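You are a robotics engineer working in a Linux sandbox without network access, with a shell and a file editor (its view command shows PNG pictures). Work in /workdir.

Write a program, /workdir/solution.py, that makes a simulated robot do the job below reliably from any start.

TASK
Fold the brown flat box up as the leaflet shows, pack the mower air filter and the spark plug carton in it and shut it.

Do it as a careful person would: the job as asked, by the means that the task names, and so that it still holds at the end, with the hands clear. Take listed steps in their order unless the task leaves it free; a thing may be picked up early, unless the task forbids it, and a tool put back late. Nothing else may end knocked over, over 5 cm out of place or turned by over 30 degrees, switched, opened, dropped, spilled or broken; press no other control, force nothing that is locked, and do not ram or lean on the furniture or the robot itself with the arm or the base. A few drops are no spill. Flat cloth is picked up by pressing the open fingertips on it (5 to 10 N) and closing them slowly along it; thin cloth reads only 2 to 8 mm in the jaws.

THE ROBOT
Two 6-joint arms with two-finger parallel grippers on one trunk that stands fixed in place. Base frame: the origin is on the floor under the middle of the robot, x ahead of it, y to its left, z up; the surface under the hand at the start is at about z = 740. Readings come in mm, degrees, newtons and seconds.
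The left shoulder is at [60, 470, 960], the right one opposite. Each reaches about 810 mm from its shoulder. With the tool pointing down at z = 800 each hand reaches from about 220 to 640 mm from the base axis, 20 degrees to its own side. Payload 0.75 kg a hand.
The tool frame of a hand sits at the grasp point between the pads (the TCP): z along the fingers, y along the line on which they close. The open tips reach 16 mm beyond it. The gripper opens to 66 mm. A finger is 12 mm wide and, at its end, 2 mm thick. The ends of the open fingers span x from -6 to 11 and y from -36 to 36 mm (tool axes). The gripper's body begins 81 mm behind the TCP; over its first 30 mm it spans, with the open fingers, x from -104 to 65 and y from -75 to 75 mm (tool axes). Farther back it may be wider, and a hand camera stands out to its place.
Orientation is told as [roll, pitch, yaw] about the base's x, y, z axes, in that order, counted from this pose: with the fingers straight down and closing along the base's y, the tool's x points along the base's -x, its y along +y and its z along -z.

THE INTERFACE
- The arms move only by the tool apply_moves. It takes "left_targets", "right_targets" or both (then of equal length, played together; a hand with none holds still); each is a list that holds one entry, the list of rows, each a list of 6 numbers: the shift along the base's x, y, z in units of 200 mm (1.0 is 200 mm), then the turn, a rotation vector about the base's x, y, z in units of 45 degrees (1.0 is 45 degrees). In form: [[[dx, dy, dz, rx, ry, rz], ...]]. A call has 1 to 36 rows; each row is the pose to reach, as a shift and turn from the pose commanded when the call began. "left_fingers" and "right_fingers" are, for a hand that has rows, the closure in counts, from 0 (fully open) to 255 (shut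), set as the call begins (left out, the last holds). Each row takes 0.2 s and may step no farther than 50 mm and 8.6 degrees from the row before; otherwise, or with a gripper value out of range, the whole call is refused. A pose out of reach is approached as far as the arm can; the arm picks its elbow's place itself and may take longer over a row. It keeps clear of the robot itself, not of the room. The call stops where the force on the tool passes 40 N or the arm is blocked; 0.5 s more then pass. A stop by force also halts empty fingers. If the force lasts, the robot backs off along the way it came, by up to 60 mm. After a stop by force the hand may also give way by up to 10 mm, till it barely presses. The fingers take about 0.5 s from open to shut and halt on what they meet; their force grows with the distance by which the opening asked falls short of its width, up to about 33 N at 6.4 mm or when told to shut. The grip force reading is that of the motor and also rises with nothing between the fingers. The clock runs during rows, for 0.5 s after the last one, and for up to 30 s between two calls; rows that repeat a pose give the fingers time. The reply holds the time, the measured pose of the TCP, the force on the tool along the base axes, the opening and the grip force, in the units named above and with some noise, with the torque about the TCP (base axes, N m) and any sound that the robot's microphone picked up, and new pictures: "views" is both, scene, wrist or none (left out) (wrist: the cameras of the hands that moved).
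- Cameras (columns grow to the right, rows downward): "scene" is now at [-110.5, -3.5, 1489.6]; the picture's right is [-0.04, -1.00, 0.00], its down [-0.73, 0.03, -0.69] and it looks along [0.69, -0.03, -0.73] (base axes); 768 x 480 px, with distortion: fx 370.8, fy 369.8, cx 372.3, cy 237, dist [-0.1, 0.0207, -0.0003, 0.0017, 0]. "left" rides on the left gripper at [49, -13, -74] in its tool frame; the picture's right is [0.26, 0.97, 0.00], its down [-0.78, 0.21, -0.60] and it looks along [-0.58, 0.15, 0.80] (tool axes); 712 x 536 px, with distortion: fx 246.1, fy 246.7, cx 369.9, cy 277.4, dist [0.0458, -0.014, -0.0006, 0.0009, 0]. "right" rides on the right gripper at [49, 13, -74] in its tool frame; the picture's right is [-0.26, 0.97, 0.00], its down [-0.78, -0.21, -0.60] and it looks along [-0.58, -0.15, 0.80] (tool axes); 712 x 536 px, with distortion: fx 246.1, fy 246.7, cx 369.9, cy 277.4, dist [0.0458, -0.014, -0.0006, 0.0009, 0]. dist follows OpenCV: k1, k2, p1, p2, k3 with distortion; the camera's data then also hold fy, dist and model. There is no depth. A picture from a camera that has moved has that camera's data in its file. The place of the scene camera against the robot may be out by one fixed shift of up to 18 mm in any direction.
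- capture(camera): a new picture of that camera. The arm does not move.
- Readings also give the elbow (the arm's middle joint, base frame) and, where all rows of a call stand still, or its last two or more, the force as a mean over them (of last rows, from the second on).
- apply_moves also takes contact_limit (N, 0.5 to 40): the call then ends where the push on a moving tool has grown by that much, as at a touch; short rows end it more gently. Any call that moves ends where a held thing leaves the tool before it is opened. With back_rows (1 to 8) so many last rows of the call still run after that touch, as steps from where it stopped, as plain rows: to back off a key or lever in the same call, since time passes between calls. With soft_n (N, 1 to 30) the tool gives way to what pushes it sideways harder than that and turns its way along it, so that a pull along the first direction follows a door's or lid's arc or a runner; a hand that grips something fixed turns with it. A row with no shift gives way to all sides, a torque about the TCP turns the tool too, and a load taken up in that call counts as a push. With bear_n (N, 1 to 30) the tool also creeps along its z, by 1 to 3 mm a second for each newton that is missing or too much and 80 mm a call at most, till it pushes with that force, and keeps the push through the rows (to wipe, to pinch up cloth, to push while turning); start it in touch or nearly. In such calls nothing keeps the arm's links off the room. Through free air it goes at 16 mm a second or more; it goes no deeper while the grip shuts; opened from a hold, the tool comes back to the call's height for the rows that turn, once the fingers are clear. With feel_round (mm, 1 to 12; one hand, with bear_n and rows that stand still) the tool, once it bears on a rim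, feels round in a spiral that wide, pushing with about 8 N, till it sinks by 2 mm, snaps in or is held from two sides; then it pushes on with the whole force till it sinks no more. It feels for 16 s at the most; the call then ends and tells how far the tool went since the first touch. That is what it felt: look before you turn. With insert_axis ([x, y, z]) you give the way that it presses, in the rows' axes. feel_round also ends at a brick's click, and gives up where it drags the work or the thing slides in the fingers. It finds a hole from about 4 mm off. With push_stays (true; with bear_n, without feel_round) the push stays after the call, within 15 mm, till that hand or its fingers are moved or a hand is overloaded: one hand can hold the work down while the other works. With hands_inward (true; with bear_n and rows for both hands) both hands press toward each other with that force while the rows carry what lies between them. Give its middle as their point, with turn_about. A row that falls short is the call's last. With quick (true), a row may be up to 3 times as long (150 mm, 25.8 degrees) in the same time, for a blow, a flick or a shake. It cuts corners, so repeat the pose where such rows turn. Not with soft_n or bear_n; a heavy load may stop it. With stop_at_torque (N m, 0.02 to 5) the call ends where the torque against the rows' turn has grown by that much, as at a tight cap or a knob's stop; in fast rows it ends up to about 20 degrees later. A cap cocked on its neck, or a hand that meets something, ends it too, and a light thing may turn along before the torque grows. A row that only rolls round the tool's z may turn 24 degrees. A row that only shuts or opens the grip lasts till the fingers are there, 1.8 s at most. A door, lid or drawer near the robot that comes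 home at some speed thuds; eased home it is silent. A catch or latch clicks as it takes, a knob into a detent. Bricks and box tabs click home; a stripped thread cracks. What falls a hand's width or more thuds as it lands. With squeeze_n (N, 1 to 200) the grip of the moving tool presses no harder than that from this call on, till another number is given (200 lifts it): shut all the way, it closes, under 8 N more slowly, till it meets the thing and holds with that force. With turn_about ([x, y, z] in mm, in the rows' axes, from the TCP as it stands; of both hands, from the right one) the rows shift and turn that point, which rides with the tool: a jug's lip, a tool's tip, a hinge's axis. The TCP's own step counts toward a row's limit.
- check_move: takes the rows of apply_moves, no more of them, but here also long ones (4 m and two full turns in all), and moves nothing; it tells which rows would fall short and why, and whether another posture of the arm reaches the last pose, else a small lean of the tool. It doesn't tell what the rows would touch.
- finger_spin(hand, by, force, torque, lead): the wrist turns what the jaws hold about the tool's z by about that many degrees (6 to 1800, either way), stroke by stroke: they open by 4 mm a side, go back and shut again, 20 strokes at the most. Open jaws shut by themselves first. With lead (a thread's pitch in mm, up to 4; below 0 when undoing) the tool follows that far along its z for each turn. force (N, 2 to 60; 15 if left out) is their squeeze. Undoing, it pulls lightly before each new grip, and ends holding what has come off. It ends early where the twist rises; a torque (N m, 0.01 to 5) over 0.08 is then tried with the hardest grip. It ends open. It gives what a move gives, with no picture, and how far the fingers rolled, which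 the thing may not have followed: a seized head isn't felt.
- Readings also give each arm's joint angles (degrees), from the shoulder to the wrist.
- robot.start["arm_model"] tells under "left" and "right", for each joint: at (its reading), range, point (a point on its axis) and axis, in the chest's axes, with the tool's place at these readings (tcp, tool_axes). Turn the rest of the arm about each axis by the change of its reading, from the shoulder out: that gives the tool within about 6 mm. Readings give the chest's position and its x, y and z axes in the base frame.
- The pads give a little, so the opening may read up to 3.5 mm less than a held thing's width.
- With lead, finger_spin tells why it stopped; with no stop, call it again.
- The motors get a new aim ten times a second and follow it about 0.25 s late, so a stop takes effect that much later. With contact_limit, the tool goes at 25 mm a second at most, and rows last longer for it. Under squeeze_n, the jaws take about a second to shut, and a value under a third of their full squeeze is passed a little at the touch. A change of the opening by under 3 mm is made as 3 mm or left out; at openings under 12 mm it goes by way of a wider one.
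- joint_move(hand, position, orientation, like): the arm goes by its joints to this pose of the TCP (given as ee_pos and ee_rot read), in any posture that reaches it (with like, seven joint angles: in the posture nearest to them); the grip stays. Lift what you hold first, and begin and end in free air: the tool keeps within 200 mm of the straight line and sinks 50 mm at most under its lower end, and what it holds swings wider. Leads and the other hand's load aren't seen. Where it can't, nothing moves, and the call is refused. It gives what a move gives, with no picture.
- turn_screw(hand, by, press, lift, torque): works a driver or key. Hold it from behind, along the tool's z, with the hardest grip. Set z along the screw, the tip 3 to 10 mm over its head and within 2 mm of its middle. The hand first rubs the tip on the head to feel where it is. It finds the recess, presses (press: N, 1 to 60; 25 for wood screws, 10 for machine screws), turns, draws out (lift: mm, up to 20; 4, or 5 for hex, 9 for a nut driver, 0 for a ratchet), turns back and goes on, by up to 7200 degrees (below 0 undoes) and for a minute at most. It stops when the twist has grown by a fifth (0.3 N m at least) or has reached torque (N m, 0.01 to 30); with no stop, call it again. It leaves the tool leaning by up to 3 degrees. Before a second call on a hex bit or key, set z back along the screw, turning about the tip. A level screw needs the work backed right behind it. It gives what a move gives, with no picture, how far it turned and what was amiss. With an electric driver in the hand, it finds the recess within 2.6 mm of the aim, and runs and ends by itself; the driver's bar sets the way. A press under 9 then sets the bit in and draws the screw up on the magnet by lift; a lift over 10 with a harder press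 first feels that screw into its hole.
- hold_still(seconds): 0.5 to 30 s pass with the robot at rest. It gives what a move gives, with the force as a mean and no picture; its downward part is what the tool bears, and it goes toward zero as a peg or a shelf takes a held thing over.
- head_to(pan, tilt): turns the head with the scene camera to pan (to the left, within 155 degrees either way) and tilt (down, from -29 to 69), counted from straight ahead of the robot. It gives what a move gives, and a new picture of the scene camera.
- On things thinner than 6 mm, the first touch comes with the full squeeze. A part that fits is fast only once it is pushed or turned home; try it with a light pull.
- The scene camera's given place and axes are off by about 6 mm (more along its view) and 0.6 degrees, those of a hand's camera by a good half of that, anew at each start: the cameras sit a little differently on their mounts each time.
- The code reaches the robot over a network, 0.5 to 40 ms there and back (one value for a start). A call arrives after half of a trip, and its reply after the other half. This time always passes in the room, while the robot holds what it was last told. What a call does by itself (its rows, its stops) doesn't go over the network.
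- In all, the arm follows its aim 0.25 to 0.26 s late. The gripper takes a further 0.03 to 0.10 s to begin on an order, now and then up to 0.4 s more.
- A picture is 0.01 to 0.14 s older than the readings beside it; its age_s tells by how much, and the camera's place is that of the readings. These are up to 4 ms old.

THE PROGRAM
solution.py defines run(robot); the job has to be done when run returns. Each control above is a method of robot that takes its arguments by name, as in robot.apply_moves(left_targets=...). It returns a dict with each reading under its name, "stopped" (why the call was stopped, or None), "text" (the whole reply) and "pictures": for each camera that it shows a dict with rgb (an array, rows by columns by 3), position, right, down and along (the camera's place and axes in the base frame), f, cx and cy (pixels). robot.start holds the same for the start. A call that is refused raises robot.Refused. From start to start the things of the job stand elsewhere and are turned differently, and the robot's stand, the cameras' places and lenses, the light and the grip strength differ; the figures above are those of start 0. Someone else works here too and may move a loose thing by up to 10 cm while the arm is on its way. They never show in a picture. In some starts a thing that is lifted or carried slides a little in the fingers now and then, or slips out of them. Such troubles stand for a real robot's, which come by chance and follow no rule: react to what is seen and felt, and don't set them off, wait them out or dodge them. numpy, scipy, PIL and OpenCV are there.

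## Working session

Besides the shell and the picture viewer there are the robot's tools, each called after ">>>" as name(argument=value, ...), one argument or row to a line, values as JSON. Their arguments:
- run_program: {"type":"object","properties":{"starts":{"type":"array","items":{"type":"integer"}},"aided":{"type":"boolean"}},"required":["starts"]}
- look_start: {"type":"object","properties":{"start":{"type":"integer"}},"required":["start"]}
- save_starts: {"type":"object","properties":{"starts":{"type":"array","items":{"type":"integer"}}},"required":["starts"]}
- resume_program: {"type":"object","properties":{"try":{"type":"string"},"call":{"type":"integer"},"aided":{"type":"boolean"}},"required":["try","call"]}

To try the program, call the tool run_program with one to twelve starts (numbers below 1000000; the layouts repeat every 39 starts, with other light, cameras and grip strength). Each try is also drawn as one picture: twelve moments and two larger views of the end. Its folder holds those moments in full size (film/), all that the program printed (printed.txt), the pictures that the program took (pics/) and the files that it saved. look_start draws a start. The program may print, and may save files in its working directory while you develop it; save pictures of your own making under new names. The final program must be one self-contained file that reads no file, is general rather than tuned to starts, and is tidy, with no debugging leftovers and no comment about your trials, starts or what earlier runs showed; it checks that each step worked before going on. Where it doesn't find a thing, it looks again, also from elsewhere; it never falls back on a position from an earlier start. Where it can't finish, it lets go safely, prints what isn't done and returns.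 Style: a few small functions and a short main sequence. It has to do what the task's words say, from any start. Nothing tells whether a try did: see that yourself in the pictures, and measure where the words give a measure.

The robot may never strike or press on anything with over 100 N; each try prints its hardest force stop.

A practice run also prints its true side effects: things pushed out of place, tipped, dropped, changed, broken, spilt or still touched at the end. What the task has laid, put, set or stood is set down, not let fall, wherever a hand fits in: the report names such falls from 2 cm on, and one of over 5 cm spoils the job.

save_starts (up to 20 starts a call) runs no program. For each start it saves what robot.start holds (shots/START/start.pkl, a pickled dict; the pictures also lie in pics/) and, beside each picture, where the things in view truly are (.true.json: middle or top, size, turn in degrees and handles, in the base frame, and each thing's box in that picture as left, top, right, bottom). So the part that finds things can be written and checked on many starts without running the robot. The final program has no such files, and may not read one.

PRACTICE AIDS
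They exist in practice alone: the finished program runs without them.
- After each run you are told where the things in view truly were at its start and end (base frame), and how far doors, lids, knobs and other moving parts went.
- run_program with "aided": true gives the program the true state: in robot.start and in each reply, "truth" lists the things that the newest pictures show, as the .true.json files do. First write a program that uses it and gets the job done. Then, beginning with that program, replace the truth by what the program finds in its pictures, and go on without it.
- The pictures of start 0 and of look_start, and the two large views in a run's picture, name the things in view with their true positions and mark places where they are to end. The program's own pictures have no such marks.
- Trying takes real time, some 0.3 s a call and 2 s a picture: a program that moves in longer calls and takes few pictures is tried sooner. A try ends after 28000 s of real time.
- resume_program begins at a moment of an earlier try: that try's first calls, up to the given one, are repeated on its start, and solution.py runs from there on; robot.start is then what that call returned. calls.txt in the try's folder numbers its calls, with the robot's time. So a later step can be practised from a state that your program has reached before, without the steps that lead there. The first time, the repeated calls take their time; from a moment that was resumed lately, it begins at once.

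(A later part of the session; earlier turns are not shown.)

```bash
cd /workdir; sed -n '/STATE before fold_sides/,$p' runs/055_start6/log.txt | cut -c1-200 | head -60; ls runs/055_start6; grep -n "def carry_box" -A28 dev/fold.py
```

```text
STATE before fold_sides  call 62 clock 119.3 real 86
STATE before slide_box 345 200 call 62 clock 119.3 real 86
  l [-10. 112.  32.] [ 56. 112.  32.] e [-0.  0. -1.] P 0 F [ 2. -0.  2.] w 65.9 t 124 
  l [-11. 112.  10.] [ 55. 112.  10.] e [-1.  0.  1.] P 0 F [ 0. -1.  2.] w 65.9 t 125 
  l [-10. 113.   3.] [ 56. 113.   3.] e [-0.  1. -0.] P 0 F [-1.  1.  3.] w 65.9 t 127 B[339, 129, 742]35
  l [ -9. 113.   2.] [ 56. 113.   2.] e [-0.  1. -1.] P 14 F [-0. -1.  6.] w 65.9 t 128 B[339, 129, 741]35
  l [100. 151.   2.] [154. 114.   1.] e [-3.  1. -2.] P 14 F [-5.  1.  7.] w 65.9 t 132 B[371, 173, 742]28
  l [ -5. 111.  20.] [ 60. 112.  20.] e [ 4. -0.  2.] P 0 F [ 0.  0. -5.] w 65.9 t 133 B[371, 174, 742]28
  l [ -3. 112. 173.] [ 63. 113. 174.] e [2. 1. 4.] P 0 F [ 0.  1. -4.] w 65.9 t 136 
LOOK [7, 8] BAD 41/216 40/170 [357.2 191.8   6. ]  | TRUE B[371, 174, 742]28  cpu 0.2
LOOK [7, 8] ok 249/1 223/7 [368.3 177.2  27.1]  | TRUE B[371, 174, 742]28  cpu 0.2
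  l [-35. 114.  33.] [ 31. 113.  33.] e [-2.  1.  0.] P 0 F [ 1. -3.  3.] w 65.9 t 140 
  l [-32. 113.   9.] [ 34. 113.   9.] e [1. 1. 0.] P 0 F [0. 0. 2.] w 65.9 t 142 
  l [-33. 111.   4.] [ 33. 111.   4.] e [-0. -1.  1.] P 0 F [ 1. -0.  3.] w 65.9 t 143 
  l [-33. 112.   2.] [ 32. 112.   2.] e [-0. -0. -1.] P 14 F [ 2. -2.  7.] w 65.9 t 144 
  l [ 10. 150.   2.] [ 69. 120.   2.] e [-1.  4. -1.] P 14 F [-0. -0.  3.] w 65.9 t 148 B[375, 187, 742]22
  l [-36. 116.  17.] [ 30. 116.  16.] e [-3.  4. -2.] P 0 F [-1.  0. -4.] w 65.9 t 149 B[374, 188, 742]22
  l [-34. 118. 176.] [ 32. 119. 176.] e [2. 2. 6.] P 0 F [ 0.  1. -5.] w 65.9 t 152 
LOOK [9, 10] BAD 52/180 44/161 [354.5 195.9   6. ]  | TRUE B[374, 188, 742]22  cpu 0.2
LOOK [9, 10] ok 252/2 222/19 [371.7 191.   21.4]  | TRUE B[374, 188, 742]22  cpu 0.2
  l [-34. 113.  31.] [ 32. 112.  31.] e [-1.  1. -2.] P 0 F [ 1. -0.  3.] w 65.9 t 156 
  l [-34. 112.   9.] [ 32. 112.   9.] e [-1. -0. -0.] P 0 F [0. 1. 3.] w 65.9 t 157 
  l [-35. 111.   2.] [ 31. 111.   2.] e [-2. -1. -1.] P 0 F [-1. -0.  5.] w 65.9 t 159 
  l [-35. 111.   2.] [ 31. 112.   2.] e [-2. -1. -1.] P 14 F [ 0. -1. 12.] w 65.7 t 160 
  l [-16. 133.   2.] [ 46. 109.   1.] e [-4. -1. -1.] P 14 F [ 1. -5.  4.] w 65.9 t 163 B[372, 194, 741]15
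  l [-35. 113.  16.] [ 30. 113.  15.] e [-2.  1. -2.] P 0 F [ 3. -1. -5.] w 65.9 t 165 B[371, 195, 742]15
  l [-30. 115. 176.] [ 36. 115. 176.] e [6. 2. 6.] P 0 F [ 1. -1. -3.] w 65.9 t 167 
LOOK [11, 12] BAD 74/140 55/151 [353.9 194.6   2.5]  | TRUE B[371, 195, 742]15  cpu 0.3
LOOK [11, 12] ok 266/2 216/19 [368.  198.9  14.4]  | TRUE B[371, 195, 742]15  cpu 0.2
  l [-34. 113.  33.] [ 32. 113.  33.] e [-1.  1. -0.] P 0 F [ 1. -0.  4.] w 65.9 t 171 
  l [-31. 113.   8.] [ 35. 113.   9.] e [ 2.  1. -1.] P 0 F [-1.  0. -2.] w 65.9 t 174 
  l [-30. 113.   4.] [ 36. 114.   4.] e [3. 2. 1.] P 0 F [-4.  2.  2.] w 65.9 t 175 
  l [-30. 114.   2.] [ 36. 115.   2.] e [ 3.  2. -1.] P 14 F [ 2. -1.  5.] w 65.7 t 177 B[370, 196, 742]15
  l [-26. 128.   2.] [ 38. 112.   2.] e [ 0.  5. -1.] P 14 F [ 1. -2.  1.] w 65.9 t 179 B[369, 195, 742]15
  l [-35. 117.  17.] [ 31. 118.  17.] e [-2.  5. -1.] P 0 F [-0. -1. -6.] w 65.9 t 180 B[368, 195, 742]15
  l [-34. 118. 172.] [ 32. 119. 171.] e [1. 2. 1.] P 0 F [ 0. -0. -5.] w 65.9 t 183 
LOOK [13, 14] BAD 75/134 42/151 [353.1 195.    2.4]  | TRUE B[368, 195, 742]15  cpu 0.3
LOOK [13, 14] ok 260/3 215/16 [365.7 198.7  14.1]  | TRUE B[368, 195, 742]15  cpu 0.3
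  l [-33. 111.  35.] [ 33. 111.  35.] e [-0. -1.  2.] P 0 F [ 1. -1.  4.] w 65.9 t 187 
  l [-33. 112.   9.] [ 32. 112.   9.] e [-0.  0.  0.] P 0 F [2. 0. 4.] w 65.9 t 188 
  l [-34. 111.   3.] [ 31. 111.   3.] e [-2. -1. -0.] P 0 F [ 1. -1.  2.] w 65.9 t 190 
  l [-35. 111.   2.] [ 30. 112.   2.] e [-3. -0. -1.] P 14 F [ 2. -3.  9.] w 65.5 t 191 
  l [-28. 123.   2.] [ 36. 107.   1.] e [-4.  0. -1.] P 14 F [ 1. -1.  2.] w 65.9 t 193 B[370, 194, 742]14
  l [-36. 112.  17.] [ 30. 113.  16.] e [-3.  1. -2.] P 0 F [ 4. -2. -5.] w 65.9 t 195 B[369, 194, 742]14
  l [-29. 113. 174.] [ 36. 114. 175.] e [6. 1. 5.] P 0 F [ 1.  0. -4.] w 65.9 t 198 
LOOK [15, 16] BAD 70/140 50/145 [353.8 196.    1.8]  | TRUE B[369, 194, 742]14  cpu 0.3
LOOK [15, 16] ok 260/4 216/19 [366.5 197.8  13.3]  | TRUE B[369, 194, 742]14  cpu 0.3
Traceback (most recent call last):
  File "solution.py", line 1552, in run
    try: main(rig);note('DONE');print('done')
         ~~~~^^^^^
  File "solution.py", line 1557, in main
    steps(rig,survey)
    ~~~~~^^^^^^^^^^^^
  File "solution.py", line 1548, in steps
    for step in STEPS[STEPS.index(first):None if last is None else STEPS.index(last)+1]: step(rig)
                                                                                         ~~~~^^^^^
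  File "solution.py", line 1530, in g
    save_state(rig,name+' '+' '.join(str(getattr(x,'name',x)) for x in a if isinstance(x,(str,int,float,Item))));return f(rig,*a,**k)
                                                                                                                        ~^^^^^^^^^^^^
calls.txt
film
film.png
log.pkl
log.txt
pics
printed.txt
solution.py
state_0.pkl
state_108.pkl
state_29.pkl
state_31.pkl
state_44.pkl
state_62.pkl
158:def carry_box(rig, x, y, yaw):
159-    """Slides the box to a place by its far side wall."""
160-    tool = face_grip(rig, 'side+', (120, 0), -X, -1)
161-    note('grip', take_wall(rig, 'left', tool))
162-    box = rig.belief.box()
163-    rig.move('left', *[between(box, pose(turn(Z, yaw), [x, y, TABLE]), share) @ inv(box) @ tool for share in (0.25, 0.5, 0.75, 1)], speed=8, settle=1.5)
164-    rig.belief.expect('box', [x, y, yaw], [3, 3, 2])
165-    leave_wall(rig, 'left')
166-    watch(rig, 'left')
167-
168-
169-def fold_ear(rig, name, over=160):
170-    s, end = (1 if name[-1] == '+' else -1), (1 if name.startswith('back') else -1)
171-    arm, start = rig.arms['left'], rig.belief[name]
172-    crease = panel_pose(rig, 'side' + name[-1]) @ crease_frame(name)
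173-
174-    def arc(tool, first, last):
175-        return [about(crease[:3, 3], -crease[:3, 1], a - start) @ tool for a in np.linspace(first, last, int(abs(last - first) / 10) + 2)]
176-    grips = [face_grip(rig, name, (s * 121, end * 110), -s * X, flip) for flip in (1, -1)]
177-    tool = min(grips, key=lambda tool: abs(inverse('left', arc(tool, start, over / 2)[-1])[5]))
178-    rig.C = rig.belief.box()
179-    note('grip', take_wall(rig, 'left', tool))
180-    rig.move('left', *arc(tool, start, over), speed=10, free=False)
181-    peek(rig, 'left')
182-    rig.robot.hold_still(seconds=15)
183-    rig.move('left', *arc(tool, over, 0.56 * over), speed=10, free=False)
184-    rig.belief.expect(name, 0.56 * over, 5)
185-    leave_wall(rig, 'left')
186-    watch(rig, 'left')
```

```bash
cd /workdir; cat src/e_items.py src/h_lid.py
```

```text
# ---------------------------------------------------------------- the filter and the carton

Item = namedtuple('Item', 'name size hues squeeze slot')
ITEMS = (Item('air filter', (110, 52, 20), (0, 39), 10, (22, 5)),
         Item('spark plug carton', (88, 22, 22), (44, 70), 8, (-38, 5)))
WAITING_PLACES = [on_table(x, -285, 90) for x in (305, 395, 485)]


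def item_corners(item, place):
    length, width, height = item.size
    return apply(place, list(itertools.product((-length / 2, length / 2), (-width / 2, width / 2), (0, height))))


def item_patch(view, camera, item):
    """The pixels of the largest patch of an item's colour on the table, and their base x, y; None if there is none."""
    hue, saturation, value = cv2.cvtColor(view.rgb, cv2.COLOR_RGB2HSV).transpose(2, 0, 1)
    stronger_than_card = saturation * value > np.interp(hue, [20, 26, 40, 47], [65, 120, 120, 95])
    pixels = np.argwhere((hue >= item.hues[0]) & (hue <= item.hues[1]) & stronger_than_card)[:, ::-1]
    places = view.places(camera, pixels, TABLE + 15)
    near = (np.abs(places - [480, -40]) < [270, 380]).all(1)
    if near.sum() < 15:
        return None
    pixels, places = pixels[near], places[near]
    cells, plan = ((places - [210, -420]) / 3).astype(int).T, np.zeros((181, 254), np.uint8)
    plan[tuple(cells)] = 1
    labels = cv2.connectedComponents(cv2.dilate(plan, np.ones((7, 7), np.uint8)))[1]
    chosen = labels[tuple(cells)] == np.bincount(labels[plan > 0]).argmax()
    return pixels[chosen], places[chosen]


def fit_item(view, camera, item):
    """The pose at which an item's silhouette covers its colour and none of the table; None if it is not seen."""
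    patch = item_patch(view, camera, item)
    if patch is None:
        return None
    coloured = cv2.fillConvexPoly(np.zeros(view.rgb.shape[:2], np.uint8), cv2.convexHull(patch[0].astype(np.int32)), 1)
    size = np.ptp(patch[0], axis=0).max()
    step, rim = max(1, size // 70), np.ones((size // 2 + 9,) * 2, np.uint8)
    rows, columns = np.array(np.nonzero(cv2.dilate(coloured, rim)[::step, ::step])) * step
    rgb = view.rgb[rows, columns]
    evidence = np.where(coloured[rows, columns], 1.0, -0.05 * is_card(rgb) - is_table(rgb))

    def cover(place):
        corners = view.pixels(camera, item_corners(item, on_table(*place)))
        hull = cv2.convexHull(corners.astype(np.float32))[:, 0]
        outward = unit((np.roll(hull, -1, 0) - hull)[:, ::-1] * [1, -1])
        beyond = (np.c_[columns, rows] @ outward.T - (hull * outward).sum(1)).max(1)
        return np.clip(0.5 - beyond / (2 * step), 0, 1) @ evidence * step ** 2, cv2.contourArea(hull)

    middle, _, angle = cv2.minAreaRect(patch[1].astype(np.float32))
    fits = [minimize(lambda x: -cover(x)[0], start, method='Nelder-Mead',
                     options=dict(initial_simplex=start + np.eye(4, 3, -1) * 8, xatol=0.2, fatol=1))
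            for start in np.array([[*middle, angle + extra] for extra in (0, 45, 90, 135)])]
    place = min(fits, key=lambda fit: fit.fun).x
    score, area = cover(place)
    return on_table(*place) if score > 0.15 * area else None


def find_item(rig, item):
    """An item's pose from the scene camera, or else from the right hand's camera at several places."""
    rig.park(*SIDE)
    for spot in (None, (400, -250), (470, -120), (320, -100)):
        if spot:
            rig.swing('right', pose(TOOL_DOWN, [*spot, TABLE + 220]), fingers=66)
        view = rig.view('right' if spot else 'scene')
        place = fit_item(view, rig.belief.camera(view), item)
        if place is not None:
            return place
    raise Trouble(f'the {item.name} is not found')


def item_grips(rig, place, target):
    """The ways to take an item across its middle and set it down at the target, the easiest first.
    Each is a pair of tool poses; the hand leans along the item where that lengthens its reach."""
    grips = []
    for lean, end, flip in itertools.product((20, 10, 30), (1, -1), (1, -1)):
        grip = placed(tool_frame([sind(lean), 0, -cosd(lean)], flip * Y), PAD, [3, 0, 6])
        pair = place @ pose(turn(Z, 90 - 90 * end)) @ grip, target @ grip
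        if rig.right.reaches(*pair, *(shifted(tool, Z * 90) for tool in pair)):
            rolls = [rig.right.reading(tool)[5] for tool in pair]
            grips.append((abs(lean - 20) * 8 + np.abs(rolls).max() + np.ptp(rolls), pair))
    return [pair for _, pair in sorted(grips, key=lambda grip: grip[0])]


def drag_nearer(rig, item, place):
    """Presses the shut fingers lightly on an item that lies too far off to be gripped, and drags it toward the arm."""
    def on_top(point):
        away = (point - shoulder('right')) * [1, 1, 0]
        lean = np.clip((np.linalg.norm(away) - 530) / 3.2, 15, 50)
        return placed(tool_frame(unit(away) * sind(lean) - Z * cosd(lean), np.cross(Z, away)), PAD, point)

    top = apply(place, Z * item.size[2])
    way = np.array([420, -230, top[2]]) - top
    rig.bear('right', on_top(top), PAD, 7, 0)
    rig.move('right', on_top(top + way * 130 / max(np.linalg.norm(way), 130)), speed=10, press=7)
    rig.lift_off('right', 90)


def pick(rig, item, place, target):
    """Takes an item, after a closer look from above. Returns the tool's pose for setting it down, or None."""
    for _ in range(3):
        grips = item_grips(rig, place, target)
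        if not grips:
            return drag_nearer(rig, item, place)
        above = shifted(grips[0][0], Z * 90)
        if gap(rig.right.goal(), above)[0] < 25 and gap(rig.right.goal(), above)[1] < 20:
            break
        rig.swing('right', above, fingers=min(item.size[1] + 22, 66))
        view = rig.view('right')
        place = fit_item(view, rig.belief.camera(view), item)
        if place is None:
            return None
    else:
        return None
    take, put = grips[0]
    rig.move('right', shifted(take, Z * 28), settle=1.5)
    if rig.move('right', take, speed=8, settle=2.0):
        rig.move('right', take, fingers=0, squeeze_n=item.squeeze, free=False)
        rig.wait(1)
        rig.right.carrying = abs(rig.right.opening - item.size[1] + 1) < 5
    return put if rig.right.carrying else None


def carry(rig, item, place, target):
    """Carries an item to the target, as low as the way allows, and sets it down."""
    arm, put = rig.right, pick(rig, item, place, target)
    if put is not None:
        start, box = arm.goal(), rig.belief.box()
        boxed = [np.abs(apply(inv(box), tool[:3, 3])[:2]).max() < 130 for tool in (start, put)]
        way = [shifted(start, Z * (64 if boxed[0] else 34)), shifted(put, Z * (64 if boxed[1] else 34))]
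        if boxed[1] and not boxed[0] and apply(inv(box), start[:3, 3])[1] < -200:
            way[1:1] = [shifted(put, Z * height - box[:3, 1] * 190) for height in (34, 64)]
        if rig.move('right', way[0], speed=12, free=False) and rig.swing('right', *way[1:], speed=18, settle=2.0):
            rig.move('right', put, speed=10, free=False)
            rig.move('right', put, press=2)
    arm.carrying = False
    rig.move('right', arm.goal(), fingers=min(item.size[1] + 16, 66), free=False)
    rig.move('right', raised(arm.goal()), speed=18, free=False)


def bring(rig, item, choose_target, arrived):
    """Carries an item until it is seen to have arrived."""
    for attempt in itertools.count():
        place = find_item(rig, item)
        if arrived(item_corners(item, place)):
            return
        if attempt == 6:
            raise Trouble(f'the {item.name} cannot be moved')
        carry(rig, item, place, choose_target())


def clear_space(rig):
    """Moves the things that lie where the box is to be folded to the side."""
    def aside(corners):
        return (corners[:, 1] < np.interp(corners[:, 0], [430, 500, 560], [-150, -90, -20])).all()

    for item, other in zip(ITEMS, ITEMS[::-1]):
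        def free_place():
            taken = item_corners(other, find_item(rig, other))[:, :2]
            return max(WAITING_PLACES, key=lambda place: np.linalg.norm(taken - place[:2, 3], axis=1).min())

        bring(rig, item, free_place, aside)


def pack(rig):
    """Lays both things in the tray, side by side and clear of where the flap and the wings go in."""
    def packed(corners):
        return (np.abs(apply(inv(rig.belief.box()), corners)[:, :2] - [0, 7]) < [78, 69]).all()

    for item in ITEMS * 2:
        def slot():
            watch(rig)
            return rig.belief.box() @ pose(turn(Z, 90), [*item.slot, CARD])

        bring(rig, item, slot, packed)


# ---------------------------------------------------------------- raising and shutting the lid

def from_behind(rig, point, local=PAD):
    """The left tool's pose, leaning out over the lid, with one of its points at a point of the box's frame."""
    return rig.belief.box() @ placed(tool_frame([0, -sind(45), -cosd(45)], Y), local, point)


def lid_pusher(rig, back, lid=0.0, inset=34.0):
    """The left tool's pose that bears on the lid's outer face, `inset` from the lid's end."""
    return from_behind(rig, on_card('lid', 283.5 - inset, back=back, lid=lid), PAD - Y)


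def push_upright(rig):
    """The left fingers go under the lid and push the back wall upright."""
    below, lid = rig.belief['back'] - 15, rig.belief['lid']
    start = lid_pusher(rig, below, lid)
    behind = shifted(start, rig.belief.box()[:3, 1] * 55)
    rig.move('left', raised(rig.left.goal(), OVERVIEW), raised(behind, OVERVIEW), behind, fingers=6, settle=2)
    rig.move('left', start, fingers=0)
    rig.move('left', *[lid_pusher(rig, back, lid) for back in np.linspace(below, 91, 9)],
             lid_pusher(rig, 91, max(lid, 12)), speed=14, free=False)


def lift_lid(rig):
    """While the right hand holds the tray, the left takes the flap and pulls lid and back wall up together. That
    makes the back wall's crease the softer one, and the lid can then be pushed upright."""
    box = rig.belief.box()

    def lifted(back, pull):
        frames = panel_frames({'back': back, 'flap': rig.belief['flap']})
        grip = placed(tool_frame(-Y, -Z), PAD, [0, 299, CARD / 2])
        return shifted(box @ frames['flap'] @ grip, (box @ frames['lid'])[:3, 1] * pull)

    if take_wall(rig, 'right', face_grip(rig, 'side-', (-121, -25), [cosd(35), sind(35), 0], -1)):
        held = take_wall(rig, 'left', lifted(rig.belief['back'], 0))
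        if held:
            rig.move('left', *[lifted(back, 2) for back in np.linspace(rig.belief['back'], 68, 7)], speed=14, free=False)
            rig.move('left', *[lifted(back, 0) for back in np.linspace(68, 22, 4)], speed=18, free=False)
            rig.belief.expect('back', 22, 3)
        leave_wall(rig, 'left')
        if held:
            push_upright(rig)
            rig.wait(4)
            rig.move('left', *[lid_pusher(rig, back) for back in (75, 60, 45, 30)],
                     shifted(lid_pusher(rig, 30), box[:3, 1] * 55), speed=20, free=False)
            rig.move('left', raised(rig.left.goal(), TABLE + 240))
    leave_wall(rig, 'right')
    rig.park('left')
    rig.belief.expect('lid', 0, 3)
    watch(rig, 'right', {'back': np.arange(0, 70, 2.0)})
    rig.park('right')


def raise_lid(rig):
    slide_box(rig, rig.right.nearest_x(0) + 97, 38)
    for _ in range(3):
        lift_lid(rig)
        if rig.belief['back'] > 28:
            return
    raise Trouble('the lid does not stay up')


def tip_lid(rig):
    """While the right hand presses on the front wall, the left tips the lid over the tray and keeps it there."""
    rig.bear('right', from_front(rig, [0, -77.5, 53], lean=50), PAD, 22, 0)
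    push_upright(rig)
    rig.move('left', *[lid_pusher(rig, 90, lid, 45) for lid in np.linspace(max(rig.belief['lid'], 20), 58, 5)],
             speed=14, free=False)
    rig.move('right', rig.right.goal(), free=False)
    rig.move('right', from_front(rig, [0, -80, 68], lean=50), from_front(rig, [0, -140, 90], lean=50),
             from_front(rig, [0, -165, 140]), speed=14, free=False)
    rig.belief.expect('box', rig.belief['box'] - [0, 12, 0], [3, 6, 1])
    for name, angle in (('back', 90), ('lid', 54), ('rim', 89), ('inner', 90)):
        rig.belief.expect(name, angle, 1.5)
    watch(rig, 'right', {'lid': np.arange(40, 68, 2.0), 'flap': np.arange(48, 85, 4.0)})


def tuck_flap(rig, wide=42.0):
    """The right hand's lower finger bends the flap under and drives it down behind the front wall, while the left
    backs the tray. Then its upper finger presses the lid home."""
    left, right, box = rig.left, rig.right, rig.belief.box()

    def on_flap(lid, flap):
        return from_front(rig, on_card('flap', 307.5, back=88, lid=lid, flap=flap), PAD - Y * wide / 2)

    def off(tool, y, z):
        return shifted(tool, box[:3, :3] @ [0, y, z])

    touch, backstop = on_flap(rig.belief['lid'], rig.belief['flap']), from_behind(rig, [0, 86, 34])
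    rig.move('right', off(touch, -38, 31), off(touch, -8, 16), fingers=wide, settle=1.5)
    rig.move('right', touch, on_flap(63, rig.belief['flap'] + 3), speed=5, free=False)
    rig.move('left', off(left.goal(), 25, 25), off(backstop, 25, 50), off(backstop, 12, 0), settle=1.5)
    rig.move('left', backstop, speed=4, free=False)
    extra = np.zeros(3)
    for lid, flap in ((63, 80), (64, 96), (66, 111), (69, 114), (73, 114), (77, 112), (80, 106)):
        rig.move('right', shifted(on_flap(lid, flap), extra), speed=5, free=False)
        yielded = box[:3, 1] * ((left.tool() - backstop)[:3, 3] @ box[:3, 1])
        extra += 0.8 * ((on_flap(lid, flap) - right.tool())[:3, 3] + yielded)
    edge = [on_card('lid', 255.5, back=88, lid=lid) for lid in (80, 82, 87, 92)]
    down, right.contact = Z * extra + yielded, tip(66, 1)
    rig.move('right', shifted(from_front(rig, edge[0], tip(wide, 1), 30), down), speed=6, free=False)
    rig.move('right', shifted(from_front(rig, edge[1], right.contact, 18), down), fingers=66, speed=6, free=False)
    rig.move('right', *[from_front(rig, point, right.contact, 18) for point in edge[2:]], speed=6, press=7)
    rig.move('left', off(left.goal(), 40, 50), off(left.goal(), 120, 140), free=False)
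    rig.move('right', off(right.goal(), 0, 45), off(right.goal(), -100, 100), speed=10, free=False)


def shut_lid(rig):
    for _ in range(3):
        watch(rig, choices={'back': rig.belief['back'] + np.arange(-8, 9, 2.0)})
        tip_lid(rig)
        tuck_flap(rig)
        rig.park(*SIDE)
        rig.wait(5)
        for name, angle in (('back', 88), ('lid', 93), ('flap', 86)):
            rig.belief.expect(name, angle, 2)
        watch(rig, choices={'back': np.arange(40, 92, 6.0), 'lid': np.arange(21, 95, 6.0)})
        if rig.belief['back'] + rig.belief['lid'] > 174:
            return
        rig.belief.expect('flap', 66, 5)
    raise Trouble('the lid does not stay shut')
```

```bash
cd /workdir; cat dev/dry2.py; cat dev/dbg2.py
```

```text
# kinematic dry run of src/*.py on all layouts (no pictures)
import sys,os,pickle,json,glob,traceback
exec(''.join(open(f).read() for f in sorted(glob.glob('/workdir/src/*.py'))))
np.set_printoptions(precision=0,suppress=True,linewidth=200)
W={};OUT=[]
class Fake:
    class Refused(Exception): pass
    def __init__(s,n): s.start=pickle.load(open(f'/workdir/shots/{n}/start.pkl','rb'))
def where(): return '>'.join(f.name for f in traceback.extract_stack()[1:-2] if f.name not in('move','swing','<module>','play'))
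def play(self,hand,course,fingers=None,free=True,press=0,**o):
    a=self.arms[hand];a.wanted=a.joints=course[-1];W['t']+=0.2*len(course)+0.7
    P=np.array([apply(forward(hand,q+self.belief[hand+' joints']),np.vstack([HAND_CORNERS,PAD])) for q in course])
    m=min(apply(forward(hand,q),HAND_CORNERS)[:,0].min() for q in course)
    if m<186: OUT.append(f'trunk {m:.0f} {where()}')
    if P[:,:-1,2].min()<TABLE+12: OUT.append(f'low {P[:,:-1,2].min()-TABLE:.0f} {where()}')
    if fingers is not None: a.opening=fingers or W.get('w',2)
    if press==25: self.clicks=2
    return True
Rig.play=play;Rig.view=lambda s,c:type('V',(),dict(name=c))();Belief.camera=lambda *a:None
def wait(s,t): W['t']+=t
Rig.wait=wait
def watch(rig,hand=None,choices=None):
    for c in choices or {}:
        v=rig.belief[c]
        if c[:4] in('side','wing') or (c=='flap' and len(choices)==1): rig.belief.expect(c,min(v*2.2+10,90 if c!='flap' else 62),1)
        if c=='front': rig.belief.expect(c,38,1)
        if c=='inner': rig.belief.expect(c,98,1)
        if c=='back' and v<30: rig.belief.expect(c,41,1)
    if choices and len(choices)==1 and list(choices)[0][:4] in ('side','wing','flap'): rig.belief.expect('box',W['before'],1)
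_p=pinch
def pinch(rig,name,along,width,wanted,place):
    W['before']=np.r_[(place[:3,3]-(place@crease_frame(name))[:3,0]*14)[:2],0];_p(rig,name,along,width,wanted,place)
def fit_item(v,c,item): return W[item.name]
_c,_d=carry,drag_nearer
def drag_nearer(rig,item,place):
    _d(rig,item,place);W['dragged']=1;d=np.array([420,-230,TABLE])-place[:3,3];W[item.name]=shifted(place,d*130/max(130,np.linalg.norm(d)));OUT.append('drag')
def carry(rig,item,place,target):
    W['w']=item.size[1]-1;W['dragged']=0;_c(rig,item,place,target);W['w']=2
    if not W['dragged']: W[item.name]=target;OUT.append(item.name[0]+str(target[:2,3]))
for n in map(int,sys.argv[1:] or range(39)):
    T={t['name']:t for t in json.load(open(f'/workdir/shots/{n}/pics/000_scene.true.json'))['things']}
    rig=Rig(Fake(n));W['t']=0;W['w']=2;OUT.clear();b=T['brown flat box'];rig.belief.expect('box',[*b['centre'][:2],b['yaw']],1)
    rng=np.random.default_rng(n+int(os.environ.get('R',0)))
    for h in SIDE: rig.belief.expect(h+' joints',rng.normal(size=6)*[1,1,1,2.5,2.5,2.5],1e-3)
    for it,k in zip(ITEMS,('mower air filter','spark plug carton')): W[it.name]=on_table(*T[k]['centre'][:2],T[k]['yaw'])
    try:
        rig.park(*SIDE)
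        for h in SIDE:
            for ang in ((10, 0, 20), (45, 25, -50), (20, -25, 70), (35, 0, 0), (0, 15, -20)): rig.swing(h,survey_pose(rig,h,*ang))
            rig.park(h)
        for st in STEPS[1:]: st(rig)
    except Trouble as e: OUT.append('TROUBLE '+str(e)+' '+'>'.join(f.name for f in traceback.extract_tb(e.__traceback__)[1:-2]))
    O=[o for o in dict.fromkeys(OUT) if os.environ.get('V') or o[1]!='[']
    if O: print(n,round(W['t']),'; '.join(O))
import sys,pickle,os,json,glob,time
for f in os.environ.get('PARTS','a_base b_vis c_mot d_cal e_items').split(): exec(open(f'/workdir/src/{f}.py').read())
np.set_printoptions(precision=1,suppress=True,linewidth=200)
def overlay(view,camera,folds,scale=1):
    im=cv2.resize(np.clip(view.rgb[...,::-1],0,255).astype(np.uint8),None,fx=scale,fy=scale,interpolation=cv2.INTER_CUBIC)
    if camera is None: return im
    e=visible_edges(view,camera,folds);sc=support(view,camera,folds)
    for p,s in zip(e.pixels,sc): cv2.circle(im,tuple(int(v) for v in ((p+0.5)*scale-0.5)*16),16,(0,0,255) if s<0 else (0,200,0) if s>.4 else (255,0,255),-1,cv2.LINE_AA,4)
    return im
def sheet(ims,cols=2,name='/workdir/tmp/v.png',sc=1):
    h=max(i.shape[0] for i in ims);w=max(i.shape[1] for i in ims)
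    ims=[cv2.copyMakeBorder(i,0,h-i.shape[0],0,w-i.shape[1],0) for i in ims]
    while len(ims)%cols: ims.append(ims[0]*0)
    a=np.vstack([np.hstack(ims[i:i+cols]) for i in range(0,len(ims),cols)])
    cv2.imwrite(name,cv2.resize(a,None,fx=sc,fy=sc,interpolation=cv2.INTER_AREA))
```

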